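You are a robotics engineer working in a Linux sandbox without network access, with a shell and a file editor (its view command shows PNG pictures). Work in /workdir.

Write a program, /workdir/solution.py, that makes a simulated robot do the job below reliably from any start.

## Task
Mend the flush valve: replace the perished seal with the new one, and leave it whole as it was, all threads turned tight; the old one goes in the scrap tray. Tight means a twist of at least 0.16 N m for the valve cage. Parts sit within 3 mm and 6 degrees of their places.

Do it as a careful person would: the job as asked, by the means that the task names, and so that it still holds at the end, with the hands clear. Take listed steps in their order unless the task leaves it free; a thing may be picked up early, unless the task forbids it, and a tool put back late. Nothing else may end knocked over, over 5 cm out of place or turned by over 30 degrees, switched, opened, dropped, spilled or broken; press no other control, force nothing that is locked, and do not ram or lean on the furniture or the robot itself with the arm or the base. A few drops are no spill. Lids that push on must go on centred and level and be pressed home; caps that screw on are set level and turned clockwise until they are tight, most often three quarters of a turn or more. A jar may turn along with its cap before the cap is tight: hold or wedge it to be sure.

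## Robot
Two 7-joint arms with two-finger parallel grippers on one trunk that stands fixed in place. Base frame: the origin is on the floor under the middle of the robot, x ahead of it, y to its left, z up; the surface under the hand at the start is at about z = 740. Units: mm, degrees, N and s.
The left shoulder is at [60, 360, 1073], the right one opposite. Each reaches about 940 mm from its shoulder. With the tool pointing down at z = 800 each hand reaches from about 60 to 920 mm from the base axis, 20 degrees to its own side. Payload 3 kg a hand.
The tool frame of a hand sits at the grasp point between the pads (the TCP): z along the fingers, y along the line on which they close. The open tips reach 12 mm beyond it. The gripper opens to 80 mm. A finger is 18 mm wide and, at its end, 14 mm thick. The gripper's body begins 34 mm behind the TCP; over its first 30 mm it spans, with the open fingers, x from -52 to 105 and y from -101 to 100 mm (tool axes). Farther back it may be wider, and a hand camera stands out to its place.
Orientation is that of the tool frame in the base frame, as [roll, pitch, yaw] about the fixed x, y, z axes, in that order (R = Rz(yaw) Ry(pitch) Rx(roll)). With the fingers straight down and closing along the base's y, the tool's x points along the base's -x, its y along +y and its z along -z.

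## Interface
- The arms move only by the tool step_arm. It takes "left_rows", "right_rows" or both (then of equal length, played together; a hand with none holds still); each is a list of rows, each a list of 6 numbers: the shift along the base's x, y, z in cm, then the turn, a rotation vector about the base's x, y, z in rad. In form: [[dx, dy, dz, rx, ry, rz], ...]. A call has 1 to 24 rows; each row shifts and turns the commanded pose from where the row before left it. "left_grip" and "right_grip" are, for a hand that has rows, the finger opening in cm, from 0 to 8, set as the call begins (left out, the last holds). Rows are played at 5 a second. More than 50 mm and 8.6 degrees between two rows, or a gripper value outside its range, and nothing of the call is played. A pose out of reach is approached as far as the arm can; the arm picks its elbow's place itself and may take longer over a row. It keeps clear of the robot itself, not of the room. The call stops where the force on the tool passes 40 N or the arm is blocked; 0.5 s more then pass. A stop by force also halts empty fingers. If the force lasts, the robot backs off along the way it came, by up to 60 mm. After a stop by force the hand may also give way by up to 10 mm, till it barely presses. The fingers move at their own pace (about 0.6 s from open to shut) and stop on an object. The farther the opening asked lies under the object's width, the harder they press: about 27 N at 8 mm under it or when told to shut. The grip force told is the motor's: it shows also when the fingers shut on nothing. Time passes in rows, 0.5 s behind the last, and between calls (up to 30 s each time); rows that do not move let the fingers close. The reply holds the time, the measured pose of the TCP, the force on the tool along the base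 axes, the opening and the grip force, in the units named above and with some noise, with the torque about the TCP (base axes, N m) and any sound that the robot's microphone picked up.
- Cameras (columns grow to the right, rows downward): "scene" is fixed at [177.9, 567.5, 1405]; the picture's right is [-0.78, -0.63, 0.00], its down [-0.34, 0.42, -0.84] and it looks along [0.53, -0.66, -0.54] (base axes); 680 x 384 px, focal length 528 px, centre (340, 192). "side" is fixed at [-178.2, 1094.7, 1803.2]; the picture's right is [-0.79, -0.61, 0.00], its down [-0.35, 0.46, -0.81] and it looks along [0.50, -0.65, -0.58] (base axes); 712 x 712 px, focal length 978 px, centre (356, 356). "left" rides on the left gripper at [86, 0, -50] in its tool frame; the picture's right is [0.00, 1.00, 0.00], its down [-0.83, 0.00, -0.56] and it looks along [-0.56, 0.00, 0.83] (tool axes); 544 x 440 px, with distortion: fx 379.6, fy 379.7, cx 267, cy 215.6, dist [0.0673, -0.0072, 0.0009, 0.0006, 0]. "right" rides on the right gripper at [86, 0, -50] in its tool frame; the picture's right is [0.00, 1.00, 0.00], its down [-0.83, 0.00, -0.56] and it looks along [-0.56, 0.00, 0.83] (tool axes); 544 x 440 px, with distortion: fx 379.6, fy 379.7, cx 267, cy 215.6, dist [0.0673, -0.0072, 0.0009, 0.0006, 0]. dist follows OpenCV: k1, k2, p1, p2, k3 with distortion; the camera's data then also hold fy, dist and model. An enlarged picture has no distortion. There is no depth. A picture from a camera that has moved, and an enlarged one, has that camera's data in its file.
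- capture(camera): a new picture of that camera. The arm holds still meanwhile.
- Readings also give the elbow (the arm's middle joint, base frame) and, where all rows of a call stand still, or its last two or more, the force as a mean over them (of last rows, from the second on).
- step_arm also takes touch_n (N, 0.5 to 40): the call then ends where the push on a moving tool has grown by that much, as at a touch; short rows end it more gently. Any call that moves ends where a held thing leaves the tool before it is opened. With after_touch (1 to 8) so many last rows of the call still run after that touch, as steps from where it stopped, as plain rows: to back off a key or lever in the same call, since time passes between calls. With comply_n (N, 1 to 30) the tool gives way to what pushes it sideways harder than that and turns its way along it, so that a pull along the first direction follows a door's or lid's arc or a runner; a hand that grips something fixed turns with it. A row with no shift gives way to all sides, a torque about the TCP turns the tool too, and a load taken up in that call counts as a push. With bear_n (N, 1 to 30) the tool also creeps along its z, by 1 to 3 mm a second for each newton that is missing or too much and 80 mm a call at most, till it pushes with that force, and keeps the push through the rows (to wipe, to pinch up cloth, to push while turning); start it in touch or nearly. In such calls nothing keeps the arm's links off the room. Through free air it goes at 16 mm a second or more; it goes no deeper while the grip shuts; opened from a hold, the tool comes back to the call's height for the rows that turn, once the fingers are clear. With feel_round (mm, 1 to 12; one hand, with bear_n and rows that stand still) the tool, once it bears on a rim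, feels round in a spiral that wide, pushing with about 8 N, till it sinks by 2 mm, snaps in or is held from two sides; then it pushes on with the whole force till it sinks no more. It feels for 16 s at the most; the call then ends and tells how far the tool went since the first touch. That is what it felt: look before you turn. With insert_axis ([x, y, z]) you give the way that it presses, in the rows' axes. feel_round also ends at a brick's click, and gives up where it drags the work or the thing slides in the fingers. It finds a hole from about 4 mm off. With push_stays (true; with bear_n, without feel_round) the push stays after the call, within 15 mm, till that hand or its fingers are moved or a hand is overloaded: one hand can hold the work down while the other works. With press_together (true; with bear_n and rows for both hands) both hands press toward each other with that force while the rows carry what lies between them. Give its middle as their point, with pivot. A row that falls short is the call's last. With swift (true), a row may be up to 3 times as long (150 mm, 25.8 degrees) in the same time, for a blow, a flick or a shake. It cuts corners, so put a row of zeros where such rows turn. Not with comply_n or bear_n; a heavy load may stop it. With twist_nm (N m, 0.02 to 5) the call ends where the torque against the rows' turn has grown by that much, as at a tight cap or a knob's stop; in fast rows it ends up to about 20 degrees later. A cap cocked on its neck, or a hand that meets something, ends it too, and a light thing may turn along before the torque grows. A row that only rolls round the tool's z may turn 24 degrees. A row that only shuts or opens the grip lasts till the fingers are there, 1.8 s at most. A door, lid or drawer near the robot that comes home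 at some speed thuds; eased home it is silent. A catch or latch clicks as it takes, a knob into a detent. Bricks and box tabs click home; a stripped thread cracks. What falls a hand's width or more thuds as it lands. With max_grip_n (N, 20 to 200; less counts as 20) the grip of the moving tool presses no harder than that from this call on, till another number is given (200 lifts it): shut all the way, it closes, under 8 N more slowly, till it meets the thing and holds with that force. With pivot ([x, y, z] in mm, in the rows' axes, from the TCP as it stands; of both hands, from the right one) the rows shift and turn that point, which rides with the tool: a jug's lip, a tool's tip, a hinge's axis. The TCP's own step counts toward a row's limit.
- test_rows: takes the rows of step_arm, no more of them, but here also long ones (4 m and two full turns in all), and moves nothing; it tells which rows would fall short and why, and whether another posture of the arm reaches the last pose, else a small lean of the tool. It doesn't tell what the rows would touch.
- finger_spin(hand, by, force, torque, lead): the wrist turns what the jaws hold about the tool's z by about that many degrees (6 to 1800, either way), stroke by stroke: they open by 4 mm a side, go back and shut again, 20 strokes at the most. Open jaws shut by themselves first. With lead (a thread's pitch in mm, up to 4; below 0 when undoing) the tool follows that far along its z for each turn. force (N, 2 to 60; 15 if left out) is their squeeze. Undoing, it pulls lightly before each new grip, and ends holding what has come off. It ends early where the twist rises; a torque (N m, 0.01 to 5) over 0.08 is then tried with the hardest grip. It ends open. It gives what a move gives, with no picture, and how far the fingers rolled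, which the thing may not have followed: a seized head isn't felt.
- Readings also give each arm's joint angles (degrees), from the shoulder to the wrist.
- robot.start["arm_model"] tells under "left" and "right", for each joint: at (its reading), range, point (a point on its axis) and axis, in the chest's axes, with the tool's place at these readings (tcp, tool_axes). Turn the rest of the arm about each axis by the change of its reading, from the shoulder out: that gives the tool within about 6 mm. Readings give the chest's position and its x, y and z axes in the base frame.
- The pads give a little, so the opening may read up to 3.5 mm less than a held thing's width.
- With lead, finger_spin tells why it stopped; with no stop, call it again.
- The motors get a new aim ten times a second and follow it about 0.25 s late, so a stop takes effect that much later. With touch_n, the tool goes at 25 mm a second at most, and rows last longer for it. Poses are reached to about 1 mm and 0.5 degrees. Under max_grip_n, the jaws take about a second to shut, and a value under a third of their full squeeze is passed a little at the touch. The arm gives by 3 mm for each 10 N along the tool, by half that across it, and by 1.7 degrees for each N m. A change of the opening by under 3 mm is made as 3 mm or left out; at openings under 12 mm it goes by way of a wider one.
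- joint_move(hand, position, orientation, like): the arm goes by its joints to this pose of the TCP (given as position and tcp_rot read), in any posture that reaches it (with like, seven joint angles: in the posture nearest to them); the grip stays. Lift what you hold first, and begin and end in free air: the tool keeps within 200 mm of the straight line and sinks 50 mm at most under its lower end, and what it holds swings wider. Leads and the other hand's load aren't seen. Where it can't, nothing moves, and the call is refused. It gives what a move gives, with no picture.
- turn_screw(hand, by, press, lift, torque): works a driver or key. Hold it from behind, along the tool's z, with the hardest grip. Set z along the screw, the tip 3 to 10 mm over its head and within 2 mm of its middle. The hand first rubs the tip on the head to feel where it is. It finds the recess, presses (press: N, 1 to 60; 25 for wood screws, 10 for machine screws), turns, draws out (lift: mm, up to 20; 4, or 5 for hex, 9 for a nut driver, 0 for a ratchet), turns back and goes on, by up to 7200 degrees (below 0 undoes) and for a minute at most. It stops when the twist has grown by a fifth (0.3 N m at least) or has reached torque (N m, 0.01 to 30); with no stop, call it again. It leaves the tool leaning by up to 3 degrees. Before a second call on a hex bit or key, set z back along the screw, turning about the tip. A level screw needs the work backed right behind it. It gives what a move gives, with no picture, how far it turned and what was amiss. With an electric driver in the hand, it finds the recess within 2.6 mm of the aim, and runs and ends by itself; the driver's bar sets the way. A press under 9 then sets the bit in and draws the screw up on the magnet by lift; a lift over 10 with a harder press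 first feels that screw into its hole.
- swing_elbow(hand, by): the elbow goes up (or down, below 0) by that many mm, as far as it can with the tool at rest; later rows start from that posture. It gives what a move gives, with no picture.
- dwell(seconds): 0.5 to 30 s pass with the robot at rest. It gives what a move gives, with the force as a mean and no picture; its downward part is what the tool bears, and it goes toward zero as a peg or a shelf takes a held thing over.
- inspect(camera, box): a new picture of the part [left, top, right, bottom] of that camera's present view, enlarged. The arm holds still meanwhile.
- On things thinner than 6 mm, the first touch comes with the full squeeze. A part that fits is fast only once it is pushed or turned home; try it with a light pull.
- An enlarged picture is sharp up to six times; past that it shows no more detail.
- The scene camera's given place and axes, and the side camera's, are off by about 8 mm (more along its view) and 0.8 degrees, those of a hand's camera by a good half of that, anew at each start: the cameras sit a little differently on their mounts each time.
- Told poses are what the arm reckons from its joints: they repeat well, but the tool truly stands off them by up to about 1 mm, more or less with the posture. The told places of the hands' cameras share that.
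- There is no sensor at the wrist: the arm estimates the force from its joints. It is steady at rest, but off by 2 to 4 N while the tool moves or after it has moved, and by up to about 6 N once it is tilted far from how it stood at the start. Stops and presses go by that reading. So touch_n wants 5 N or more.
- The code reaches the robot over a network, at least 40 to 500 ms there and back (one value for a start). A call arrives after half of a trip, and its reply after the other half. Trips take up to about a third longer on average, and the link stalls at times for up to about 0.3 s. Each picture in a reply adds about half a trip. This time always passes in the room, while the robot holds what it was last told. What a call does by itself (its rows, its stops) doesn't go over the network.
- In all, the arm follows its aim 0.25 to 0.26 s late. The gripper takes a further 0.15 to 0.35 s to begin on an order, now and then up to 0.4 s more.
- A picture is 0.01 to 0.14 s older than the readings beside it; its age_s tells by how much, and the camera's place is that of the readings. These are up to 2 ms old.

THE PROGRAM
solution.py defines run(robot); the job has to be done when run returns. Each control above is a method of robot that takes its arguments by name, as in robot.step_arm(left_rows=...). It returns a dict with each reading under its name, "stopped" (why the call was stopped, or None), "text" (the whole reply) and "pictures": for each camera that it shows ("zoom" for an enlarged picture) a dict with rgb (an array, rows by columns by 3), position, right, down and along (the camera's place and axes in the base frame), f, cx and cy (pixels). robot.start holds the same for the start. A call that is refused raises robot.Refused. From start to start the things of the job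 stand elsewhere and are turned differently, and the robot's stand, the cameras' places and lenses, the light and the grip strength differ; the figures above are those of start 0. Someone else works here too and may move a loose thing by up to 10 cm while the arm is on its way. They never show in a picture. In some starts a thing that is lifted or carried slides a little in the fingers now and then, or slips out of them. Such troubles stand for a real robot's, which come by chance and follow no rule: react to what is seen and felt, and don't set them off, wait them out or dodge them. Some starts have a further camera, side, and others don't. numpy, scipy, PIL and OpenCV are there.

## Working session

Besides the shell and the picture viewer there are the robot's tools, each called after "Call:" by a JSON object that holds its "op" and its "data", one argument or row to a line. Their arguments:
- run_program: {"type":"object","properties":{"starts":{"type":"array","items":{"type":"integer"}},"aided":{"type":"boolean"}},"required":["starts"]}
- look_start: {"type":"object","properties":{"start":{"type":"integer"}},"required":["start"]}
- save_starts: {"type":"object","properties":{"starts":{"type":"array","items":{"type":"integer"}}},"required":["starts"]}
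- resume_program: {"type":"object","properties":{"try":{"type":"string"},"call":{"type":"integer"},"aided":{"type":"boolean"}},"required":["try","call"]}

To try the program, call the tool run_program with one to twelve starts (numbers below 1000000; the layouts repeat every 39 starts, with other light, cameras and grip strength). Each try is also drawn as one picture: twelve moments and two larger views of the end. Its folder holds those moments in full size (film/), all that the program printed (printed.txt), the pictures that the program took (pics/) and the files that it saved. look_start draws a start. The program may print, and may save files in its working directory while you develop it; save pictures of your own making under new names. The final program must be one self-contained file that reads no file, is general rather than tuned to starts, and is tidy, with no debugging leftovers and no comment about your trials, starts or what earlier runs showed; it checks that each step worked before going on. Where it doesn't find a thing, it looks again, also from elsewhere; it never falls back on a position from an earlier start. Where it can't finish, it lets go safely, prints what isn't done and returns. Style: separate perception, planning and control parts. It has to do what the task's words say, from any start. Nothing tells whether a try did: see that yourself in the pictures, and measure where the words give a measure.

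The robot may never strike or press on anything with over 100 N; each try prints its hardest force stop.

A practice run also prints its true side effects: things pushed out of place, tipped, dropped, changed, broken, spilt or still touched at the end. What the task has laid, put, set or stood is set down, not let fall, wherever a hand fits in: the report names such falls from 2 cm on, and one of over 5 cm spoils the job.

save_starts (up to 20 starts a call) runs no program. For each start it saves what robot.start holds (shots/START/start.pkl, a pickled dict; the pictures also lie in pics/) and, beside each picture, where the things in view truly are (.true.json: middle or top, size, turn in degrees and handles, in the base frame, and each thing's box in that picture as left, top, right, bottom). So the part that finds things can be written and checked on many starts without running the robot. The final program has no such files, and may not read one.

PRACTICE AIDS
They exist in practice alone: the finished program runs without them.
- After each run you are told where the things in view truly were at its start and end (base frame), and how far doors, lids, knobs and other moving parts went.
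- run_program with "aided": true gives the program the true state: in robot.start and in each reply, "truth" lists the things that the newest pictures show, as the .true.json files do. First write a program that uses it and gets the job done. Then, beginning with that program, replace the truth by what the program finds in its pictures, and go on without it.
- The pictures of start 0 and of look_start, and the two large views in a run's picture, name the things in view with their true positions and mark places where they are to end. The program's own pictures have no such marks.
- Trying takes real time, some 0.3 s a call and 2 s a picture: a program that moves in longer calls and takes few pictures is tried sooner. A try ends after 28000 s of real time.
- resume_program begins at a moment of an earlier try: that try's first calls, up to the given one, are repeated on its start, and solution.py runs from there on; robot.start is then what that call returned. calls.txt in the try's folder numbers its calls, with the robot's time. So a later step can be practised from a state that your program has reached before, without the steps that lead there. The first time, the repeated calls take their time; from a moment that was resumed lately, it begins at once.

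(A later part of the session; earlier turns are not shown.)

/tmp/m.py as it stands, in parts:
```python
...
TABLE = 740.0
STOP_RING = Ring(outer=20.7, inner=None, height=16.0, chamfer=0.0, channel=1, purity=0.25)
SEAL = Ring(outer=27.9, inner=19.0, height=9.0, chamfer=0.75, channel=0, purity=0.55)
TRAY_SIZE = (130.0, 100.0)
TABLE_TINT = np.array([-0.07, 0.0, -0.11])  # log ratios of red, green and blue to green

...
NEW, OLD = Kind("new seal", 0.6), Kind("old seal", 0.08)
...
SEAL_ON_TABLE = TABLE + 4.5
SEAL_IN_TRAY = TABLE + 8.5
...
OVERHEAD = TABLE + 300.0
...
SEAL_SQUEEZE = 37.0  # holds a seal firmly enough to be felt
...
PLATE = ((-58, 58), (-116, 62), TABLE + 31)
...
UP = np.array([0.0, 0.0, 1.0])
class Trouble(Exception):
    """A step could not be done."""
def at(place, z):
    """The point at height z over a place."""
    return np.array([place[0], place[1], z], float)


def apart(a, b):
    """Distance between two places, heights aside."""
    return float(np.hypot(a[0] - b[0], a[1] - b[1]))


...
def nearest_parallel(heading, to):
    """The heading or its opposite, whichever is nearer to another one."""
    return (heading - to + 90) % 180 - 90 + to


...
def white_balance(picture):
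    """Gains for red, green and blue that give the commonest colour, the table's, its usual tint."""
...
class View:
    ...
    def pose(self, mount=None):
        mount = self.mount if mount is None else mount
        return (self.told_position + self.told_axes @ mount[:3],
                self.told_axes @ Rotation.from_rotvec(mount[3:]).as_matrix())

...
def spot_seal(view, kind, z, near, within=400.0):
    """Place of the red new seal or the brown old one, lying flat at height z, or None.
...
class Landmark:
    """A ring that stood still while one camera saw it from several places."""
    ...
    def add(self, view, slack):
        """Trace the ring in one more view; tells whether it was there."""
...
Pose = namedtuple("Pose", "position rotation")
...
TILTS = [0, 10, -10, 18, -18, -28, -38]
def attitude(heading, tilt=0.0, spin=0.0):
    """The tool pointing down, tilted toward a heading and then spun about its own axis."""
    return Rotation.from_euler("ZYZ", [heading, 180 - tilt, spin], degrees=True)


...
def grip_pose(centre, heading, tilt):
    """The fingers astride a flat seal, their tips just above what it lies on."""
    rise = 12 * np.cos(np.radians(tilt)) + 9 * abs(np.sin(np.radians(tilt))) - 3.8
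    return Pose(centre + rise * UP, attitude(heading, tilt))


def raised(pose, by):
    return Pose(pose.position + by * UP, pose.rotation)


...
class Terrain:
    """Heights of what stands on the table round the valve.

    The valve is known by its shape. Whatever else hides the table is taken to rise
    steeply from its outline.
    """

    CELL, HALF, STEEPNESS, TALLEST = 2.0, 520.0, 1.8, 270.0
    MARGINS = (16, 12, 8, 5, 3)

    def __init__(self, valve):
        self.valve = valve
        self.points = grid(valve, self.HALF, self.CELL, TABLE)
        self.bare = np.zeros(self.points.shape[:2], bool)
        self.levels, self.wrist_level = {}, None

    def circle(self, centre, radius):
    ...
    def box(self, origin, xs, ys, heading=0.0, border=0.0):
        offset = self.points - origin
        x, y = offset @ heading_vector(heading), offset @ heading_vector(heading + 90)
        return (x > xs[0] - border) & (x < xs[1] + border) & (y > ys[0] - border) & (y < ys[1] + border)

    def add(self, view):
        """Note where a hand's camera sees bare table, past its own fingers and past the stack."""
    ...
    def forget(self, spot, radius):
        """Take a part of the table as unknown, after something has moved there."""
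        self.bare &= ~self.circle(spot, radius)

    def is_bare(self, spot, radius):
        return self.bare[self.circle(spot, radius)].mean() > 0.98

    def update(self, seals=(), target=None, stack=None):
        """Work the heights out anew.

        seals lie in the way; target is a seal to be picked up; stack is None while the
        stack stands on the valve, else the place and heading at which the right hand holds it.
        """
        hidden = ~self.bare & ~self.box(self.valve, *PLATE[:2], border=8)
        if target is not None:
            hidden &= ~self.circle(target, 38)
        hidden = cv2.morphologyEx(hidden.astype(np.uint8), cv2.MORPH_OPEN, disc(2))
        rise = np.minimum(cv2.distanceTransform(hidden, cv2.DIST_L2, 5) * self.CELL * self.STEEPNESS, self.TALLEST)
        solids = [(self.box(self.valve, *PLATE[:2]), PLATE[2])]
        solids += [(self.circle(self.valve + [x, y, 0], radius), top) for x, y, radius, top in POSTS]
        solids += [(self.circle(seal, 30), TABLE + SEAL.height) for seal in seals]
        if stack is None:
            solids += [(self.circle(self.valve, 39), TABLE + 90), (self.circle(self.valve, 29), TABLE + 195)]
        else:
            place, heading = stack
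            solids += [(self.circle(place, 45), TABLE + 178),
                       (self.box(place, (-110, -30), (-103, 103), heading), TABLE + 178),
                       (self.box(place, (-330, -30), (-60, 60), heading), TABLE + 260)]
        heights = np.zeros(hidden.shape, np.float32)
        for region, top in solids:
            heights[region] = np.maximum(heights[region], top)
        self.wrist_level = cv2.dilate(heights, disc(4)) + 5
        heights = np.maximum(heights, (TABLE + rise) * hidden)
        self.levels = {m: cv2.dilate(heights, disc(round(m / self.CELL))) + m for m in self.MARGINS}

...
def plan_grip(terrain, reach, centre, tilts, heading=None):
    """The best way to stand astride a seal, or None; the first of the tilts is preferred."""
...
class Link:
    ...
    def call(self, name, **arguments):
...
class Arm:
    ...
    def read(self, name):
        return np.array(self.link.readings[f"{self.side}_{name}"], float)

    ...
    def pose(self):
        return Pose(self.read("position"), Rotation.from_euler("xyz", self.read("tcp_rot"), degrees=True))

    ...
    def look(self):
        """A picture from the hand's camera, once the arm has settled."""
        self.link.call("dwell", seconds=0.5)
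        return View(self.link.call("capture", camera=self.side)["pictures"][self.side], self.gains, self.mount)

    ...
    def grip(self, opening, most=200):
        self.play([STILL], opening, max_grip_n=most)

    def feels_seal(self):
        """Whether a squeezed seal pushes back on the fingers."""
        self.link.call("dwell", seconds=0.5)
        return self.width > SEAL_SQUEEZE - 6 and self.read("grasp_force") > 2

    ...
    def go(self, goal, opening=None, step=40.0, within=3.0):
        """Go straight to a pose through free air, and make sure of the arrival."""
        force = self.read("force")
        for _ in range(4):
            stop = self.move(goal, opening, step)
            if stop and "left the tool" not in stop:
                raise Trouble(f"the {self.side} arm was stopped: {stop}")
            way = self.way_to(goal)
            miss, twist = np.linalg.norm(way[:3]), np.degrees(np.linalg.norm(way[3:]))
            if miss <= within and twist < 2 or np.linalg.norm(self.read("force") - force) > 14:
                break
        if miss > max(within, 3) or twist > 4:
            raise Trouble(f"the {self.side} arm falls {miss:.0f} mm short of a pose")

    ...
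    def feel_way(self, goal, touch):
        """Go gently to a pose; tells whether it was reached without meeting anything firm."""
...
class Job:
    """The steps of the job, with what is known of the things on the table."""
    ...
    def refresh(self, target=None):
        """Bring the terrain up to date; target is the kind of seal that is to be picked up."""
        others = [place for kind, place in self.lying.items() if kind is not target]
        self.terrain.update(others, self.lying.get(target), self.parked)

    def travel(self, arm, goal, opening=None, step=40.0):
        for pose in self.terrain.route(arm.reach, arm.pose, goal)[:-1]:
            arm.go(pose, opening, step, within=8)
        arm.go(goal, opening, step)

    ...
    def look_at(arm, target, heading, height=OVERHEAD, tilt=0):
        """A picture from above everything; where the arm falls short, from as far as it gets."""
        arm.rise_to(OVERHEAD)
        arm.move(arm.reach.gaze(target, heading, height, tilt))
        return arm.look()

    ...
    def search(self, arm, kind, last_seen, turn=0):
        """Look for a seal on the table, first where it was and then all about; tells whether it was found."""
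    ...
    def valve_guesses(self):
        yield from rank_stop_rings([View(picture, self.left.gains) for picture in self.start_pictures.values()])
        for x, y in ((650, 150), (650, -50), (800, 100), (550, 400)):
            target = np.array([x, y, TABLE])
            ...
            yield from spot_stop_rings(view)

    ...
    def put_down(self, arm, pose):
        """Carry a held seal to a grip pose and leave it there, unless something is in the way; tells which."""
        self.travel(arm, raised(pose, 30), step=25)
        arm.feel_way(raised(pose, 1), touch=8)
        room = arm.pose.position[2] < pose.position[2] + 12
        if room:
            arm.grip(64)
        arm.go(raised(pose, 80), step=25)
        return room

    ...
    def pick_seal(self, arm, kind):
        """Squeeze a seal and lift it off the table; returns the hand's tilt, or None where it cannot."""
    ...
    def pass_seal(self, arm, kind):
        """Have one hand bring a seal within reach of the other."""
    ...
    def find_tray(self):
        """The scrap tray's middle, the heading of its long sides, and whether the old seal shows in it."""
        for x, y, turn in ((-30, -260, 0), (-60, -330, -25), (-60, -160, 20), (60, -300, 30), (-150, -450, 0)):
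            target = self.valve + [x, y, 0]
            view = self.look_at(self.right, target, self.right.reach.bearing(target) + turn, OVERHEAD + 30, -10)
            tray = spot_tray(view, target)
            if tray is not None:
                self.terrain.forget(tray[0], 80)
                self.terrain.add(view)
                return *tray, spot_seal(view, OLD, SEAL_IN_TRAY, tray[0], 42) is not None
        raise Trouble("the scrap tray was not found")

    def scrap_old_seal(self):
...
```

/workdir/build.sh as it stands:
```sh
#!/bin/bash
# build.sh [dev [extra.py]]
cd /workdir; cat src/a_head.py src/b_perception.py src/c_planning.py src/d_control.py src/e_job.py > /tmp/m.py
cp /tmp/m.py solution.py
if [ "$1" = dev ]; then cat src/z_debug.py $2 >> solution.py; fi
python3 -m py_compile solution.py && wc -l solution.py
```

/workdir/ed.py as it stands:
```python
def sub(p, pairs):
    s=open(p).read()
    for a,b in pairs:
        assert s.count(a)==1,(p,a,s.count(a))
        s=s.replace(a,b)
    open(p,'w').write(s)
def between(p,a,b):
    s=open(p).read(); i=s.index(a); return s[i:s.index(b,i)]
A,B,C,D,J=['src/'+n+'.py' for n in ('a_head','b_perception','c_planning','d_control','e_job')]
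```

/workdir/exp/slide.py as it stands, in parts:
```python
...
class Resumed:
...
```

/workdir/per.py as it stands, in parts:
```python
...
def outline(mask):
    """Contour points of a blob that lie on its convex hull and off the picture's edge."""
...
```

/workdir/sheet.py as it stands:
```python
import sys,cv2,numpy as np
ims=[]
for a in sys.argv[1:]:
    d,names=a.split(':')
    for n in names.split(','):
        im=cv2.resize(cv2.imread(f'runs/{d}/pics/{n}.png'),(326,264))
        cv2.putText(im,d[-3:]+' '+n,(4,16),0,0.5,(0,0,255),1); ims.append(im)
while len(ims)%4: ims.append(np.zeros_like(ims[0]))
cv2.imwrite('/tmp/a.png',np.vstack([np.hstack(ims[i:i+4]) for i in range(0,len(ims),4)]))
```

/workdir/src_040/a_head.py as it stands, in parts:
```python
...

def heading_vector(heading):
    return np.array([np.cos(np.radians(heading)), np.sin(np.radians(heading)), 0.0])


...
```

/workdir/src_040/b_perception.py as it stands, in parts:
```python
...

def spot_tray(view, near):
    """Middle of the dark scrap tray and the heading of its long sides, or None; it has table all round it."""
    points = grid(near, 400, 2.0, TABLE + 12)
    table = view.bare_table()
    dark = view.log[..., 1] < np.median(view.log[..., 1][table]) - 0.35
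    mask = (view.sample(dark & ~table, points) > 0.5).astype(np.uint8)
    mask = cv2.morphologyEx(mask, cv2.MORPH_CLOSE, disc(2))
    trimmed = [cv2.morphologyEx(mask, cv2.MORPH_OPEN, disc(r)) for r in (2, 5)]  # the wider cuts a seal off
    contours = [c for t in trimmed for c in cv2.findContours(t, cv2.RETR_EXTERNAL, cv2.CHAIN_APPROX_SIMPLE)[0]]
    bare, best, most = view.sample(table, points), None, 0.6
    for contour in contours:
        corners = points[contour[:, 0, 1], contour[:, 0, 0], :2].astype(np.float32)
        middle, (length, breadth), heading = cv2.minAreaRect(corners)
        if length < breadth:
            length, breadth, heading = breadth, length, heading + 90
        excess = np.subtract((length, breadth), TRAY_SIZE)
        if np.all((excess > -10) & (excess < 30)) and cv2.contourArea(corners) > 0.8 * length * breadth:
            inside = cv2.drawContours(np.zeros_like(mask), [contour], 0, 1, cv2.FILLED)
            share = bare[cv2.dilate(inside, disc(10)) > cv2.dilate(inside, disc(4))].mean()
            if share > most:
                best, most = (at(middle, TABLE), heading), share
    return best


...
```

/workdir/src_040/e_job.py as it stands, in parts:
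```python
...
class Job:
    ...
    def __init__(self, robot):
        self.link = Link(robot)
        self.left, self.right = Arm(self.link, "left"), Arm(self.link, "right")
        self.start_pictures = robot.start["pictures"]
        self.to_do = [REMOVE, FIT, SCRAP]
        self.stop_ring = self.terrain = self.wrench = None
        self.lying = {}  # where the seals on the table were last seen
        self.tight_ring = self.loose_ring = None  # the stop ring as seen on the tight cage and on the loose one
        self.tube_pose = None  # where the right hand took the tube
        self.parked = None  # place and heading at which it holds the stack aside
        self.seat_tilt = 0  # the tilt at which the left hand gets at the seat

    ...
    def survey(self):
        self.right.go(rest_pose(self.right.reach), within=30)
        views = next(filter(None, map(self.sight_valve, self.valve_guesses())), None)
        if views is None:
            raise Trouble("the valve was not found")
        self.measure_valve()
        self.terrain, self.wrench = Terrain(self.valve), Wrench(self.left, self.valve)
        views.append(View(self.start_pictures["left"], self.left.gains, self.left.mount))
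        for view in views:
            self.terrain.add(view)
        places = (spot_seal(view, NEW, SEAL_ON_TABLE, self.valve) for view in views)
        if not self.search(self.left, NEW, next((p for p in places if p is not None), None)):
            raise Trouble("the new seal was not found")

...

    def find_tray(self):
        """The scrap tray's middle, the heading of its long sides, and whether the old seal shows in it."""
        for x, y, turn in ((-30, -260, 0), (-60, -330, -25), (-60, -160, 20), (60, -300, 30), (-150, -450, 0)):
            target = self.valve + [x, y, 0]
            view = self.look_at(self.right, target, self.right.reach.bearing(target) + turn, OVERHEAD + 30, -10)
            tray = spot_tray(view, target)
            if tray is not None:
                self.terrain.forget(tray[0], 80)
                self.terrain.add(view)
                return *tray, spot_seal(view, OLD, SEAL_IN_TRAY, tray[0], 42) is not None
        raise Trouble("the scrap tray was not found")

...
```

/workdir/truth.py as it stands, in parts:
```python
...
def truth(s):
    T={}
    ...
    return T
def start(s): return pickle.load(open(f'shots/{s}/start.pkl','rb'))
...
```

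```bash
cd /workdir; s=473; awk '{n=$4; c=(n=="step_arm")?".":(n=="capture")?"C":(n=="dwell")?"d":(n=="joint_move")?"J":"?"; printf "%s", c} END{print ""}' runs/041_start$s/calls.txt; tail -30 runs/041_start$s/calls.txt | tr '\n' ';'; echo; P=$(ls runs/041_start$s/pics/*_right.png | tail -4 | xargs -n1 basename | sed 's/.png//' | tr '\n' ',' | sed 's/,$//'); echo $P; python3 sheet.py 041_start$s:$P; cat src/z_debug.py; cat runs/041_start$s/printed.txt
```

```text
..dC.dC..dC.dC.dC...dCJ.dC............................................J.dC.dCJ.dC..............d......dC.dC..dC.dC.dC...dC.....dC.dC....dC....dC.J.J.......................................dC.J.dC.dC....d........dC..dC..
189 389.5 s capture;190 391.5 s step_arm;191 395.0 s joint_move;192 397.4 s step_arm;193 398.6 s dwell;194 398.8 s capture;195 401.9 s step_arm;196 403.2 s dwell;197 403.5 s capture;198 405.1 s step_arm;199 407.4 s step_arm;200 409.7 s step_arm;201 411.2 s step_arm;202 412.4 s dwell;203 414.1 s step_arm;204 417.4 s step_arm;205 418.5 s step_arm;206 420.0 s step_arm;207 422.4 s step_arm;208 423.8 s step_arm;209 424.9 s step_arm;210 426.3 s step_arm;211 427.5 s dwell;212 427.7 s capture;213 430.5 s step_arm;214 432.0 s step_arm;215 433.2 s dwell;216 433.4 s capture;217 434.6 s step_arm;218 436.2 s step_arm;
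234_right,237_right,253_right,257_right


# ---- development only
_run = run
def run(robot):
    import functools, traceback, time, json
    np.set_printoptions(precision=2, suppress=True, linewidth=250)
    log = open('log.txt', 'w', buffering=1); state = {'n': 0, 't': 0}
    def short(x):
        if isinstance(x, Pose): return f"P{x.position}"
        if isinstance(x, Grip):
            y = x.pose.rotation.apply([0, 1, 0]); return f"G{x.pose.position}h{np.degrees(np.arctan2(-y[0], y[1])):.0f}t{x.tilt}"
        if isinstance(x, Fit): return f"F{x.centre}lean{np.degrees(np.arccos(min(1,x.normal[2]))):.1f}e{x.error:.2f}"
        if isinstance(x, (list, tuple)): return '(' + ','.join(short(e) for e in x) + ')'
        if isinstance(x, float): return f"{x:.2f}"
        if isinstance(x, (View, Outline, Landmark, Terrain, Reach, Arm)): return ''
        return str(x)
    def wrap(owner, name, enter=False):
        f = owner[name] if isinstance(owner, dict) else getattr(owner, name)
        @functools.wraps(f)
        def g(*a, **k):
            if enter: print(f"== {name} (call {state['n']}, t={state['t']})", file=log)
            r = f(*a, **k)
            if name == 'calibrate': r2 = f"{a[0][:3]}{np.degrees(a[0][3:])}" + ''.join(f" {m.centre}x{len(m.outlines)}" for m in a[1])
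            else: r2 = short(r)
            if not enter or r is not None: print(f"   -> {name}: {r2}", file=log)
            return r
        if isinstance(owner, dict): owner[name] = g
        else: setattr(owner, name, g)
    for n in ('fit_ring', 'calibrate', 'spot_seal', 'spot_tray', 'spot_on_valve', 'plan_grip', 'plan_slide', 'plan_rest', 'plan_park', 'rank_stop_rings', 'locate_stop_ring'): wrap(globals(), n)
    for n in DEBUG_STEPS:
        if hasattr(Job, n): wrap(Job, n, True)
    for n in ('stack_slide', 'held_offset', 'is_seated', 'put_down', 'find_on_valve'):
        if hasattr(Job, n): wrap(Job, n)
    for n in ('comes_up', 'twist_held'): wrap(Wrench, n)
    call = Link.call
    def logged(self, name, **a):
        r = call(self, name, **a); state['n'] += 1; R = self.readings; state['t'] = R['time']
        h = a.get('hand') or a.get('camera') or ('left' if 'left_rows' in a else 'right')
        if h not in ('left', 'right'): h = 'left'
        if name == 'dwell': return r
        M = Rotation.from_euler('xyz', R[h + '_tcp_rot'], degrees=True).as_matrix()
        extra = [l for l in r['text'].split('\n') if not l.startswith(('left', 'right', 'chest', 'time', 'stops so far', 'picture', 'truth'))]
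        t = r.get('truth') or []
        if isinstance(t, dict): t = t.get('things', [])
        tr = {x['name']: f"{x['name'].split()[0][:3]}{x['name'].split()[-1][:4]}{x['centre']}y{x.get('yaw')}t{x.get('tilt')}".replace('.0', '').replace(' ', '') for x in t if 'centre' in x}
        ch = [v for k, v in tr.items() if state.get(k) != v]; state.update(tr)
        g = a.get(h + '_grip')
        print(f"[{state['n']}] {R['time']} {name[:4]} {h[0]} n{len(a.get(h+'_rows',[]))}{'' if g is None else ' g%.1f'%(g*10)} p={R[h+'_position']} h={np.degrees(np.arctan2(-M[0,1],M[1,1])):.1f} tl={np.degrees(np.arccos(np.clip(-M[2,2],-1,1))):.1f} F={R[h+'_force']} Mz={R[h+'_moment'][2]} w={R[h+'_width']}/{R[h+'_grasp_force']}".replace(', ', ',')
              + (' q=' + str([round(x) for x in R[h + '_joint angles']]).replace(' ', '') if name != 'capture' else '') + ' ' + ' | '.join(extra)[:110 if name != 'capture' else 0] + ' ' + ' '.join(ch), file=log)
        return r
    Link.call = logged
    try: (globals().get('dev_run') or _run)(robot)
    except Exception: traceback.print_exc(file=log); print(traceback.format_exc()[-600:])
DEBUG_STEPS = ('survey', 'measure_valve', 'search', 'unscrew_cage', 'lift_stack', 'remove_old_seal', 'lay_aside', 'lift_off_valve', 'pick_seal', 'stand_astride', 'fetch_new_seal', 'lower_on_seat', 'return_stack', 'tighten_cage', 'scrap_old_seal', 'pass_seal', 'find_tray', 'slide_out')
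The valve is mended.
```

View /tmp/a.png

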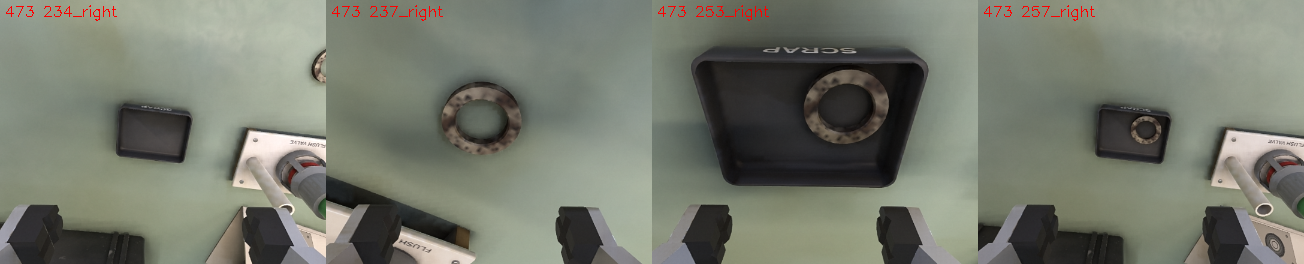

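```bash
cd /workdir && cp solution.py /tmp/final_040.py && cat > solution.py <<'EOF'
def run(robot):
    print("\n".join(l for l in robot.start["text"].split("\n") if not l.startswith(("left", "chest", "truth")))[:1500])
EOF
```

```text
(no output)
```

Call:
{"op": "resume_program", "data": {
  "try": "runs/041_start473",
  "call": 204
}}

```text
start 473: the program ran to its end; ended at 418 s after 0 calls; force stops 0; side effects: fv seal old was dropped, not set down; picture: runs/042_start473/film.png
truly, at the start (base frame, mm): new seal middle [769.0, 204.0, 744.0], turned -35.0 degrees; lift tube middle [760.0, -20.0, 856.0], turned -90.0 degrees; stop ring middle [760.0, -20.0, 874.0], turned -90.0 degrees; flush button middle [760.0, -20.0, 916.0], turned -90.0 degrees; valve cage middle [760.0, -20.0, 819.0], turned -90.0 degrees; perished seal middle [760.0, -20.0, 800.0], turned -90.0 degrees; scrap tray top [735.0, -290.0, 744.0], turned -90.0 degrees; scrap tray middle [735.0, -290.0, 752.0], turned -90.0 degrees
truly, at the end (base frame, mm): new seal middle [760.0, -20.0, 800.0], turned -36.0 degrees; lift tube middle [760.0, -20.0, 856.0], turned -90.0 degrees; stop ring middle [760.0, -21.0, 874.0], turned -87.0 degrees; flush button middle [760.0, -21.0, 916.0], turned -90.0 degrees; valve cage middle [760.0, -20.0, 819.0], turned -85.0 degrees; perished seal middle [723.0, -266.0, 748.0], turned -122.0 degrees; scrap tray top [735.0, -290.0, 744.0], turned -90.0 degrees; scrap tray middle [735.0, -290.0, 752.0], turned -90.0 degrees; tool box lid middle [1104.0, -470.0, 907.0], turned to -0.0 degrees (shut 0.0, open 105.0); tool box middle [1105.0, -470.0, 801.0], turned -90.0 degrees
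truly, parts that move: tool box lid turns from 0 (shut) to 105 (open) degrees: -0 at the start, -0 to -0 on the way, -0 at the end
time: 417.4
right_position: [727.9, -274.4, 869.7]
right_tcp_rot: [-179.8, 0.0, -178.4]
right_force: [-0.5, 1.1, -0.7]
right_moment: [-0.22, 0.08, -0.02]
right_width: 37.4
right_grasp_force: 0.0
right_joint angles: [26.3, 37.7, -21.6, 97.8, 17.4, 47.8, -4.6]
right_elbow: [301.0, -275.1, 1276.0]
right joints allow a turn about the tool's z of: [140.0, -240.0]
heard: thud
stopped in row 13 (right hand): the held thing left the tool; the commanded pose is now the measured one
```

```bash
cd /workdir && cp /tmp/final_040.py solution.py; ls runs | tail -3
```

```text
041_start501
041_start502
042_start473
```

```bash
cd /workdir && cmp solution.py /tmp/final_040.py && python3 - <<'EOF'
from truth import truth
for s in (0,5,9): print(truth(s)['scrap tray'])
EOF
cat > /tmp/e2.py <<'EOF'
from ed import *
sub(A, [('TRAY_SIZE = (130.0, 100.0)\n', 'TRAY_SIZE, TRAY_TOP = (130.0, 100.0), TABLE + 24\n')])
sub(C, [('''    The valve is known by its shape. Whatever else hides the table is taken to rise
    steeply from its outline.
''', '''    The valve and the scrap tray are known by their shapes. Whatever else hides the
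    table is taken to rise steeply from its outline.
'''),
('''        self.levels, self.wrist_level = {}, None
''', '''        self.tray = np.zeros_like(self.bare)
        self.levels, self.wrist_level = {}, None
'''),
('''    def is_bare(self, spot, radius):
''', '''    def add_tray(self, middle, heading):
        self.forget(middle, 80)
        self.tray = self.box(middle, *[(-side / 2, side / 2) for side in TRAY_SIZE], heading, border=12)

    def is_bare(self, spot, radius):
'''),
('''        hidden = ~self.bare & ~self.box(''', '''        hidden = ~self.bare & ~self.tray & ~self.box('''),
('''        solids = [(self.box(self.valve, *PLATE[:2]), PLATE[2])]
''', '''        solids = [(self.box(self.valve, *PLATE[:2]), PLATE[2]), (self.tray, TRAY_TOP)]
''')])
sub(D, [('''            if stop and "left the tool" not in stop:
                raise''', '''            if stop and "left the tool" in stop:
                print(f"Something has slipped from the {self.side} hand.")
            elif stop:
                raise''')])
sub(J, [('''        arm.feel_way(raised(pose, 1), touch=8)
        room = arm.pose.position[2] < pose.position[2] + 12
        if room:
''', '''        room = True
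        if arm.feels_seal():  # empty fingers stay up, clear of a seal that has slipped out
            arm.feel_way(raised(pose, 1), touch=8)
            room = arm.pose.position[2] < pose.position[2] + 12
        if room:
'''),
('''                self.terrain.forget(tray[0], 80)
''', '''                self.terrain.add_tray(*tray)
''')])
EOF
PYTHONPATH=/workdir python3 /tmp/e2.py && ./build.sh dev && export OMP_NUM_THREADS=1 OPENBLAS_NUM_THREADS=1 && (timeout 560 python3 mock.py 2>&1 | awk '{printf "%s %s; ", $1,$2} END{print ""}')
cat > carry.py <<'EOF'
import re,sys
for f in sys.argv[1:]:
    L=open(f).read().split('\n')
    i=max(k for k,l in enumerate(L) if '-> pick_seal' in l); j=min(k for k,l in enumerate(L) if k>i and '-> put_down' in l)
    P=[[round(float(x)) for x in re.search(r'p=\[([^\]]*)\]',l).group(1).split(',')] for l in L[i:j] if l.startswith('[')]
    print(f.split('/')[-2], P[0][:2], '->', P[-1][:2], 'z', [p[2]-740 for p in P[:-1]])
EOF
python3 carry.py $(for i in $(seq 0 38); do echo /tmp/mock/$i/log.txt; done)
```

```text
1597 solution.py
0 OK; 1 OK; 2 OK; 3 OK; 4 OK; 5 OK; 6 OK; 7 OK; 8 OK; 9 OK; 10 OK; 11 OK; 12 OK; 13 OK; 14 OK; 15 OK; 16 OK; 17 OK; 18 OK; 19 OK; 20 OK; 21 OK; 22 OK; 23 OK; 24 OK; 25 OK; 26 OK; 27 OK; 28 OK; 29 OK; 30 OK; 31 OK; 32 OK; 33 OK; 34 OK; 35 OK; 36 OK; 37 OK; 38 OK; 
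0 [530, -80] -> [687, -289] z [55, 55, 47, 18, 18]
1 [479, 129] -> [638, -138] z [55, 55, 47, 18, 18]
2 [529, 30] -> [687, -239] z [55, 55, 47, 18, 18]
3 [428, 29] -> [589, -240] z [55, 55, 47, 18, 18]
4 [479, 129] -> [638, -138] z [55, 55, 47, 18, 18]
5 [579, -21] -> [737, -290] z [55, 55, 47, 18, 18]
6 [529, 50] -> [687, -188] z [55, 55, 47, 18, 18]
7 [579, -70] -> [737, -340] z [55, 55, 47, 18, 18]
8 [529, 29] -> [689, -240] z [55, 55, 47, 18, 18]
9 [430, 49] -> [587, -188] z [55, 55, 47, 18, 18]
10 [529, 78] -> [686, -188] z [55, 55, 47, 18, 18]
11 [479, 80] -> [637, -188] z [55, 55, 47, 18, 18]
12 [629, 129] -> [787, -138] z [55, 55, 47, 18, 18]
13 [579, 139] -> [737, -188] z [55, 55, 47, 18, 18]
14 [479, 130] -> [637, -138] z [55, 55, 47, 18, 18]
15 [578, 29] -> [738, -240] z [55, 55, 47, 18, 18]
16 [479, 30] -> [637, -238] z [55, 55, 47, 18, 18]
17 [580, 29] -> [737, -238] z [55, 55, 47, 18, 18]
18 [479, 118] -> [639, -240] z [55, 55, 47, 18, 18]
19 [430, 78] -> [587, -188] z [55, 55, 47, 18, 18]
20 [579, 79] -> [737, -188] z [55, 55, 47, 18, 18]
21 [479, 129] -> [638, -138] z [55, 55, 47, 18, 18]
22 [429, 79] -> [588, -188] z [55, 55, 47, 18, 18]
23 [429, 9] -> [587, -290] z [55, 55, 47, 18, 18]
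24 [430, 9] -> [587, -290] z [55, 55, 47, 18, 18]
25 [479, -22] -> [637, -290] z [55, 55, 47, 18, 18]
26 [479, 79] -> [637, -189] z [55, 55, 47, 18, 18]
27 [529, 80] -> [686, -188] z [55, 55, 47, 18, 18]
28 [579, 80] -> [737, -188] z [55, 55, 47, 18, 18]
29 [580, -20] -> [737, -288] z [55, 55, 47, 18, 18]
30 [629, 130] -> [788, -138] z [55, 55, 47, 18, 18]
31 [429, 10] -> [587, -291] z [55, 55, 47, 18, 18]
32 [480, 29] -> [637, -238] z [55, 55, 47, 18, 18]
33 [479, -72] -> [637, -340] z [55, 55, 47, 18, 18]
34 [579, 150] -> [737, -240] z [95, 95, 47, 18, 18]
35 [529, -21] -> [686, -288] z [55, 55, 47, 18, 18]
36 [529, 80] -> [687, -189] z [55, 55, 47, 18, 18]
37 [579, 79] -> [737, -188] z [55, 55, 47, 18, 18]
38 [478, 79] -> [639, -190] z [55, 55, 47, 18, 18]Traceback (most recent call last):
  File "<stdin>", line 2, in <module>
KeyError: 'scrap tray'
```

```bash
cd /workdir && ls -t exp | head -5; f=$(ls -t exp/*.py | head -1); echo $f; cat $f; tail -24 runs/041_start498/calls.txt | tr '\n' ';'
```

```text
slide.py
under.py
resumed.py
stick.py
askew.py
exp/slide.py


ARM_MODEL = {'left': {'at': [6.42, -20.68, 6.52, 123.76, 2.27, 76.81, 11.89], 'range': [[-164.0, 164.0], [-99.0, 99.0], [-164.0, 164.0], [6.0, 174.0], [-164.0, 164.0], [-33.0, 179.0], [-209.0, 119.0]], 'point': [[60.0, 360.0, 0.0], [60.0, 360.0, 0.0], [-50.9, 372.5, 295.6], [24.3, 354.6, 324.6], [407.7, 269.7, 317.2], [407.7, 269.7, 317.2], [493.8, 251.6, 210.2]], 'axis': [[0.0, 0.0, -1.0], [0.1117, 0.9937, 0.0], [0.3509, -0.0395, -0.9356], [0.2166, 0.9754, 0.0401], [-0.9524, 0.2021, 0.2282], [0.208, 0.9781, 0.0016], [-0.0002, -0.0016, 1.0]], 'slides': [False, False, False, False, False, False, False], 'tcp': [493.8, 251.8, 110.2], 'tool_axes': [[-1.0, 0.002, -0.0002], [0.002, 1.0, 0.0016], [0.0002, 0.0016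, -1.0]]}, 'right': {'at': [8.55, -10.44, 5.68, 118.62, 1.06, 71.84, 13.91], 'range': [[-164.0, 164.0], [-99.0, 99.0], [-164.0, 164.0], [6.0, 174.0], [-164.0, 164.0], [-33.0, 179.0], [-209.0, 119.0]], 'point': [[60.0, -360.0, 0.0], [60.0, -360.0, 0.0], [3.4, -368.5, 310.8], [82.0, -348.4, 325.6], [460.9, -253.8, 283.8], [460.9, -253.8, 283.8], [546.2, -232.8, 176.7]], 'axis': [[0.0, 0.0, 1.0], [-0.1487, 0.9889, 0.0], [-0.1791, -0.0269, 0.9835], [-0.2442, 0.9696, -0.0179], [0.9224, 0.2266, -0.3129], [-0.2387, 0.9711, -0.0004], [-0.0011, -0.0007, -1.0]], 'slides': [False, False, False, False, False, False, False], 'tcp': [546.1, -232.9, 76.7], 'tool_axes': [[-1.0, 0.0018, 0.0011], [0.0018, 1.0, -0.0007], [-0.0011, -0.0007, -1.0]]}}


class Resumed:
    def __init__(self, robot):
        self._r = robot; pics = {}; st = dict(robot.start)
        for c in ('scene', 'left', 'right'):
            r = robot.capture(camera=c); pics.update(r['pictures']); st.update(r)
        st.setdefault('chest position', [0, 0, 1073.1])
        self.start = {**st, 'arm_model': ARM_MODEL, 'pictures': pics}
    def __getattr__(self, n): return getattr(self._r, n)


def dev_run(robot):
    job = Job(Resumed(robot)); arm = job.right
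    job.stop_ring = Landmark(STOP_RING, [660, 30, 874.]); job.terrain = Terrain(job.valve); job.terrain.bare[:] = True
    job.refresh()
    def true():
        t = arm.link.call("capture", camera="right").get('truth'); t = t.get('things') if isinstance(t, dict) else t
        return np.array(next(x['centre'] for x in t if x['name'] == 'perished seal'), float)
    c = true(); out = []
    for offset, tilt, far in ((10, 18, 50), (15, 18, -50), (20, 18, 50), (15, 10, -50), (20, 10, 50), (24, 18, -50)):
        h = 0; o = -np.sign(far) * heading_vector(h); tilt *= int(np.sign(far))
        way = [grip_pose(at(c, SEAL_ON_TABLE) + (offset + f) * o, h, tilt) for f in (0, 50)]
        globals()['plan_slide'] = lambda *a: way
        job.lying[OLD] = at(c, SEAL_ON_TABLE); job.slide_out(arm, OLD)
        n = true(); out.append((offset, tilt, round(float((n - c) @ o)), round(n[2]))); c = n
    print(out)
183 394.0 s dwell;184 394.3 s capture;185 397.7 s step_arm;186 399.0 s dwell;187 399.3 s capture;188 401.9 s step_arm;189 404.4 s step_arm;190 405.9 s step_arm;191 407.5 s step_arm;192 408.8 s dwell;193 410.6 s step_arm;194 414.0 s step_arm;195 415.6 s step_arm;196 418.4 s step_arm;197 419.8 s step_arm;198 421.4 s step_arm;199 422.7 s dwell;200 423.0 s capture;201 425.2 s step_arm;202 426.7 s step_arm;203 428.0 s dwell;204 428.3 s capture;205 429.6 s step_arm;206 430.8 s step_arm;
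```

```bash
cd /workdir && python3 - <<'EOF'
s=open('exp/slide.py').read()
head=s[:s.index('def dev_run')]
open('exp/rim.py','w').write(head+'''RIM_OUT = 0


def dev_run(robot):
    job = Job(Resumed(robot)); arm = job.right
    job.stop_ring = Landmark(STOP_RING, [810, 130, 874.]); job.terrain = Terrain(job.valve); job.terrain.bare[:] = True
    arm.gains = white_balance(job.link.call("capture", camera="right")["pictures"]["right"])
    def true():
        t = arm.link.call("capture", camera="right").get('truth'); t = t.get('things') if isinstance(t, dict) else t
        return next(((x['centre'], x.get('tilt')) for x in t if x['name'] == 'perished seal'), None)
    arm.go(Pose(at(arm.pose.position, 795), arm.pose.rotation))
    arm.go(Pose(np.array([785 - 25, -140 + 65 + RIM_OUT, 795.]), attitude(5)), step=25)
    arm.grip(64); arm.go(raised(arm.pose, 80)); print(RIM_OUT, 'fell to', true())
    if RECOVER:
        try: job.scrap_old_seal(); print('done')
        except Trouble as t: print('Trouble', t)
RECOVER = True
''')
EOF
cat > rim.sh <<'EOF'
#!/bin/bash
cd /workdir; sed "s/^RIM_OUT = .*/RIM_OUT = $1/" exp/rim.py > /tmp/rim.py; ./build.sh dev /tmp/rim.py
EOF
chmod +x rim.sh; ./rim.sh -12
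```

```text
1629 solution.py
```

Call:
{"op": "resume_program", "data": {
  "try": "runs/041_start498",
  "call": 192,
  "aided": true
}}

```text
start 498: the program ran to its end; ended at 462 s after 29 calls; force stops 0; side effects: none; picture: runs/043_start498/film.png
truly, at the start (base frame, mm): new seal middle [785.0, 290.0, 744.0], turned -176.0 degrees; lift tube middle [810.0, 130.0, 856.0], turned -90.0 degrees; stop ring middle [810.0, 130.0, 874.0], turned -90.0 degrees; flush button middle [810.0, 130.0, 916.0], turned -90.0 degrees; valve cage middle [810.0, 130.0, 819.0], turned -90.0 degrees; perished seal middle [810.0, 130.0, 800.0], turned -90.0 degrees; scrap tray top [785.0, -140.0, 744.0], turned -90.0 degrees
truly, at the end (base frame, mm): new seal middle [810.0, 130.0, 800.0], turned 172.0 degrees; lift tube middle [810.0, 130.0, 856.0], turned -89.0 degrees; stop ring middle [810.0, 130.0, 874.0], turned -84.0 degrees; flush button middle [810.0, 130.0, 916.0], turned -90.0 degrees; valve cage middle [810.0, 130.0, 819.0], turned -85.0 degrees; perished seal middle [759.0, -85.0, 769.0], turned -122.0 degrees; scrap tray top [785.0, -140.0, 744.0], turned -90.0 degrees; scrap tray middle [785.0, -140.0, 752.0], turned -90.0 degrees
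-12 fell to ([759.0, -85.0, 769.0], 0)
Trouble neither hand finds a way to the old seal
```

```bash
cd /workdir && ./rim.sh 10
```

```text
1629 solution.py
```

Call:
{"op": "resume_program", "data": {
  "try": "runs/041_start498",
  "call": 192,
  "aided": true
}}

```text
start 498: the program ran to its end; ended at 439 s after 25 calls; force stops 0; side effects: none; picture: runs/044_start498/film.png
truly, at the start (base frame, mm): new seal middle [785.0, 290.0, 744.0], turned -176.0 degrees; lift tube middle [810.0, 130.0, 856.0], turned -90.0 degrees; stop ring middle [810.0, 130.0, 874.0], turned -90.0 degrees; flush button middle [810.0, 130.0, 916.0], turned -90.0 degrees; valve cage middle [810.0, 130.0, 819.0], turned -90.0 degrees; perished seal middle [810.0, 130.0, 800.0], turned -90.0 degrees; scrap tray top [785.0, -140.0, 744.0], turned -90.0 degrees
truly, at the end (base frame, mm): new seal middle [810.0, 130.0, 800.0], turned 172.0 degrees; lift tube middle [810.0, 130.0, 856.0], turned -89.0 degrees; stop ring middle [810.0, 130.0, 874.0], turned -84.0 degrees; flush button middle [810.0, 130.0, 916.0], turned -90.0 degrees; valve cage middle [810.0, 130.0, 819.0], turned -85.0 degrees; perished seal middle [757.0, -65.0, 762.0], turned -133.0 degrees; scrap tray top [785.0, -140.0, 744.0], turned -90.0 degrees; scrap tray middle [785.0, -140.0, 752.0], turned -90.0 degrees
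truly, parts that move: tool box lid turns from 0 (shut) to 105 (open) degrees: -0 at the start, -0 to -0 on the way, -0 at the end
10 fell to ([757.0, -65.0, 762.0], 41)
Trouble the scrap tray was not found
```

```bash
cd /workdir && for r in 043 044; do ls runs/${r}_start498/pics/*.png | xargs -n1 basename | tr '\n' ' '; echo; done; grep -E "==|->" runs/043_start498/log.txt | cut -c1-150 | head -40; A=$(ls runs/043_start498/pics/*_right.png | xargs -n1 basename | sed 's/.png//' | tail -n +3 | head -4 | paste -sd,); B=$(ls runs/044_start498/pics/*_right.png | xargs -n1 basename | sed 's/.png//' | tail -n +3 | head -4| paste -sd,); python3 sheet.py 043_start498:$A 044_start498:$B
```

```text
234_scene.png 235_left.png 236_right.png 237_right.png 242_right.png 246_right.png 249_right.png 253_right.png 256_right.png 261_left.png 264_left.png 
235_scene.png 236_left.png 237_right.png 238_right.png 243_right.png 247_right.png 250_right.png 253_right.png 257_right.png 260_right.png 
== scrap_old_seal (call 6, t=417.4)
== find_tray (call 6, t=417.4)
   -> spot_tray: ([ 786. -131.  740.],90.00)
   -> spot_seal: None
   -> find_tray: ([ 786. -131.  740.],90.00,False)
== pick_seal (call 10, t=422.4)
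== stand_astride (call 10, t=422.4)
== search (call 10, t=422.4)
   -> spot_seal: [772.  -94.  744.5]
   -> search: True
   -> plan_grip: None
== search (call 13, t=426.2)
   -> spot_seal: [766.33 -89.67 744.5 ]
   -> search: True
   -> plan_grip: None
== search (call 16, t=431.7)
   -> spot_seal: [760.73 -77.67 744.5 ]
   -> search: True
   -> plan_grip: None
== slide_out (call 19, t=437.9)
   -> plan_slide: None
   -> slide_out: False
== pass_seal (call 19, t=437.9)
== pick_seal (call 20, t=450.4)
== stand_astride (call 20, t=450.4)
   -> plan_grip: None
== search (call 20, t=450.4)
   -> spot_seal: [760.42 -97.35 744.5 ]
   -> search: True
   -> plan_grip: None
== search (call 23, t=455.7)
   -> spot_seal: [775.42 -83.35 744.5 ]
   -> search: True
   -> plan_grip: None
== slide_out (call 26, t=461.3)
   -> plan_slide: None
   -> slide_out: False
```

View /tmp/a.png

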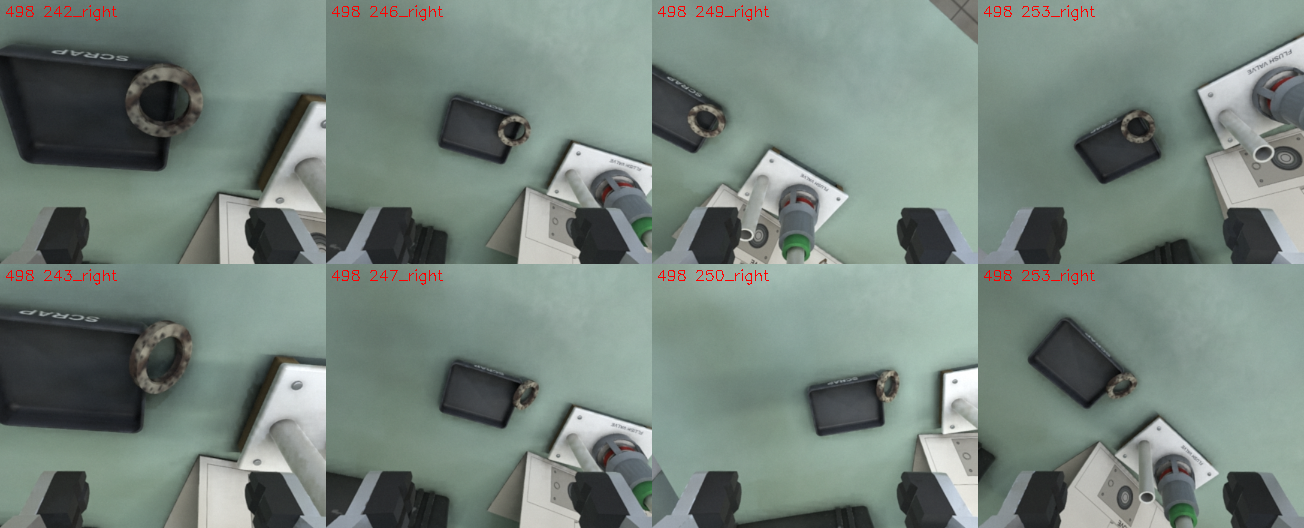

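```bash
cd /workdir && cat > /tmp/e3.py <<'EOF'
from ed import *
sub(B, [('''def spot_tray(view, near):
    """Middle of the dark scrap tray and the heading of its long sides, or None; it has table all round it."""
''', '''Tray = namedtuple("Tray", "middle heading")  # of its long sides


def spot_tray(view, near):
    """The dark scrap tray, or None; it has table all round it."""
'''),
('''                best, most = (at(middle, TABLE), heading), share
    return best
''', '''                best, most = Tray(at(middle, TABLE), heading), share
    return best


def beyond_rim(tray, place):
    """How far a place lies outside the tray's rim, lengthwise and crosswise."""
    return np.abs([(place - tray.middle) @ heading_vector(tray.heading + t) for t in (0, 90)]) - np.divide(TRAY_SIZE, 2)


def shows_seal_in_tray(view, tray):
    place = spot_seal(view, OLD, SEAL_IN_TRAY, tray.middle, 100)
    return place is not None and beyond_rim(tray, place).max() < -24
''')])
sub(C, [('''    def add_tray(self, middle, heading):
        self.forget(middle, 80)
        self.tray = self.box(middle, *[(-side / 2, side / 2) for side in TRAY_SIZE], heading, border=12)
''', '''    def add_tray(self, tray):
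        self.forget(tray.middle, 80)
        self.tray = self.box(tray.middle, *[(-side / 2, side / 2) for side in TRAY_SIZE], tray.heading, border=12)
''')])
s = open(J).read()
a, b = s.index("    def find_tray(self):"), s.index("def run(robot):")
s = s[:a] + '''    # The scrap tray

    def find_tray(self):
        """Look for the tray, and return the last view; a seal on its rim blurs it, so only a clear shift counts."""
        for x, y, turn in ((-30, -260, 0), (-60, -330, -25), (-60, -160, 20), (60, -300, 30), (-150, -450, 0)):
            target = self.valve + [x, y, 0]
            view = self.look_at(self.right, target, self.right.reach.bearing(target) + turn, OVERHEAD + 30, -10)
            tray = spot_tray(view, target)
            if tray is not None:
                break
        if self.tray is None or tray is not None and apart(tray.middle, self.tray.middle) > 20:
            self.tray = tray
        if self.tray is None:
            raise Trouble("the scrap tray was not found")
        self.terrain.add_tray(self.tray)
        self.terrain.add(view)
        return view

    def lay_in_tray(self, tilt):
        arm = self.right
        for _ in range(3):
            self.refresh()
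            heading = nearest_parallel(self.tray.heading + 90, arm.reach.bearing(self.tray.middle))
            if self.put_down(arm, grip_pose(at(self.tray.middle, SEAL_IN_TRAY), heading, tilt)):
                return
            self.find_tray()
        raise Trouble("there is no room in the scrap tray")

    def lift_off_rim(self):
        """Move the old seal into the tray from where it has fallen on the rim; tells whether it was there."""
        arm, middle = self.right, self.tray.middle
        bearing = arm.reach.bearing(middle)
        views = (self.look_at(arm, middle, bearing + turn, tilt=-10) for turn in (0, -40, 40))
        place = first_found(spot_seal(view, OLD, TRAY_TOP, middle, 105) for view in views)
        if place is None:
            return False
        self.lying[OLD] = place
        self.refresh(target=OLD)
        del self.lying[OLD]
        across_rim = nearest_parallel(self.tray.heading + 90 * np.argmax(beyond_rim(self.tray, place)), bearing)
        grip = plan_grip(self.terrain, arm.reach, place + 20 * UP, TILTS, across_rim)
        if grip is None:
            return False
        self.travel(arm, raised(grip.pose, 15), opening=78, step=25)
        arm.feel_way(raised(grip.pose, -15), touch=7)
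        arm.grip(SEAL_SQUEEZE)
        arm.go(raised(arm.pose, 40), step=6, within=6)
        self.lay_in_tray(grip.tilt)
        return True

    def scrap_old_seal(self):
        self.find_tray()
        for _ in range(6):
            tilt = self.pick_seal(self.right, OLD)
            if tilt is not None:
                self.lay_in_tray(tilt)
            elif not self.lift_off_rim():
                self.pass_seal(self.left, OLD)
                continue
            views = [self.right.look(), self.find_tray()]
            if any(shows_seal_in_tray(view, self.tray) for view in views):
                return
        raise Trouble("the old seal is not in the scrap tray")


''' + s[b:]
open(J, 'w').write(s)
sub(J, [("self.stop_ring = self.terrain = self.wrench = None", "self.stop_ring = self.tray = self.terrain = self.wrench = None"),
('''        views = next(filter(None, map(self.sight_valve, self.valve_guesses())), None)
''', '''        views = first_found(map(self.sight_valve, self.valve_guesses()))
'''),
('''        places = (spot_seal(view, NEW, SEAL_ON_TABLE, self.valve) for view in views)
        if not self.search(self.left, NEW, next((p for p in places if p is not None), None)):
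''', '''        place = first_found(spot_seal(view, NEW, SEAL_ON_TABLE, self.valve) for view in views)
        if not self.search(self.left, NEW, place):
''')])
sub(A, [('''def heading_vector(heading):''', '''def first_found(findings):
    return next((finding for finding in findings if finding is not None), None)


def heading_vector(heading):''')])
EOF
PYTHONPATH=/workdir python3 /tmp/e3.py && sed -i "s/'find_tray', 'slide_out')/'find_tray', 'slide_out', 'lift_off_rim')/" src/z_debug.py && python3 - <<'EOF'
s=open('/workdir/exp/rim.py').read()
s=s.replace("RIM_OUT = 0\n","RIM_OUT = 0\nRIM_X = -25\n").replace("785 - 25,","785 + RIM_X,")
s=s.replace("    arm.go(Pose(at(arm.pose.position, 795)","    job.tray = Tray(np.array([786., -141, 740]), 90.)\n    arm.go(Pose(at(arm.pose.position, 795)")
open('/workdir/exp/rim.py','w').write(s)
EOF
cat > rim.sh <<'EOF'
#!/bin/bash
cd /workdir; sed "s/^RIM_OUT = .*/RIM_OUT = $1/; s/^RIM_X = .*/RIM_X = ${2:--25}/" exp/rim.py > /tmp/rim.py; ./build.sh dev /tmp/rim.py
EOF
./rim.sh -12
```

```text
1678 solution.py
```

Call:
{"op": "resume_program", "data": {
  "try": "runs/041_start498",
  "call": 192,
  "aided": true
}}

```text
start 498: the program ran to its end; ended at 477 s after 41 calls; force stops 0; side effects: none; picture: runs/045_start498/film.png
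truly, at the start (base frame, mm): new seal middle [785.0, 290.0, 744.0], turned -176.0 degrees; lift tube middle [810.0, 130.0, 856.0], turned -90.0 degrees; stop ring middle [810.0, 130.0, 874.0], turned -90.0 degrees; flush button middle [810.0, 130.0, 916.0], turned -90.0 degrees; valve cage middle [810.0, 130.0, 819.0], turned -90.0 degrees; perished seal middle [810.0, 130.0, 800.0], turned -90.0 degrees; scrap tray top [785.0, -140.0, 744.0], turned -90.0 degrees
truly, at the end (base frame, mm): new seal middle [810.0, 130.0, 800.0], turned 172.0 degrees; lift tube middle [810.0, 130.0, 856.0], turned -89.0 degrees; stop ring middle [810.0, 130.0, 874.0], turned -84.0 degrees; flush button middle [810.0, 130.0, 916.0], turned -90.0 degrees; valve cage middle [810.0, 130.0, 819.0], turned -85.0 degrees; perished seal middle [785.0, -141.0, 748.0], turned 146.0 degrees; scrap tray top [785.0, -140.0, 744.0], turned -90.0 degrees; scrap tray middle [785.0, -140.0, 752.0], turned -90.0 degrees
truly, parts that move: tool box lid turns from 0 (shut) to 105 (open) degrees: -0 at the start, -0 to -0 on the way, -0 at the end
-12 fell to ([759.0, -86.0, 769.0], 0)
done
```

```bash
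cd /workdir && ./rim.sh 10
```

```text
1678 solution.py
```

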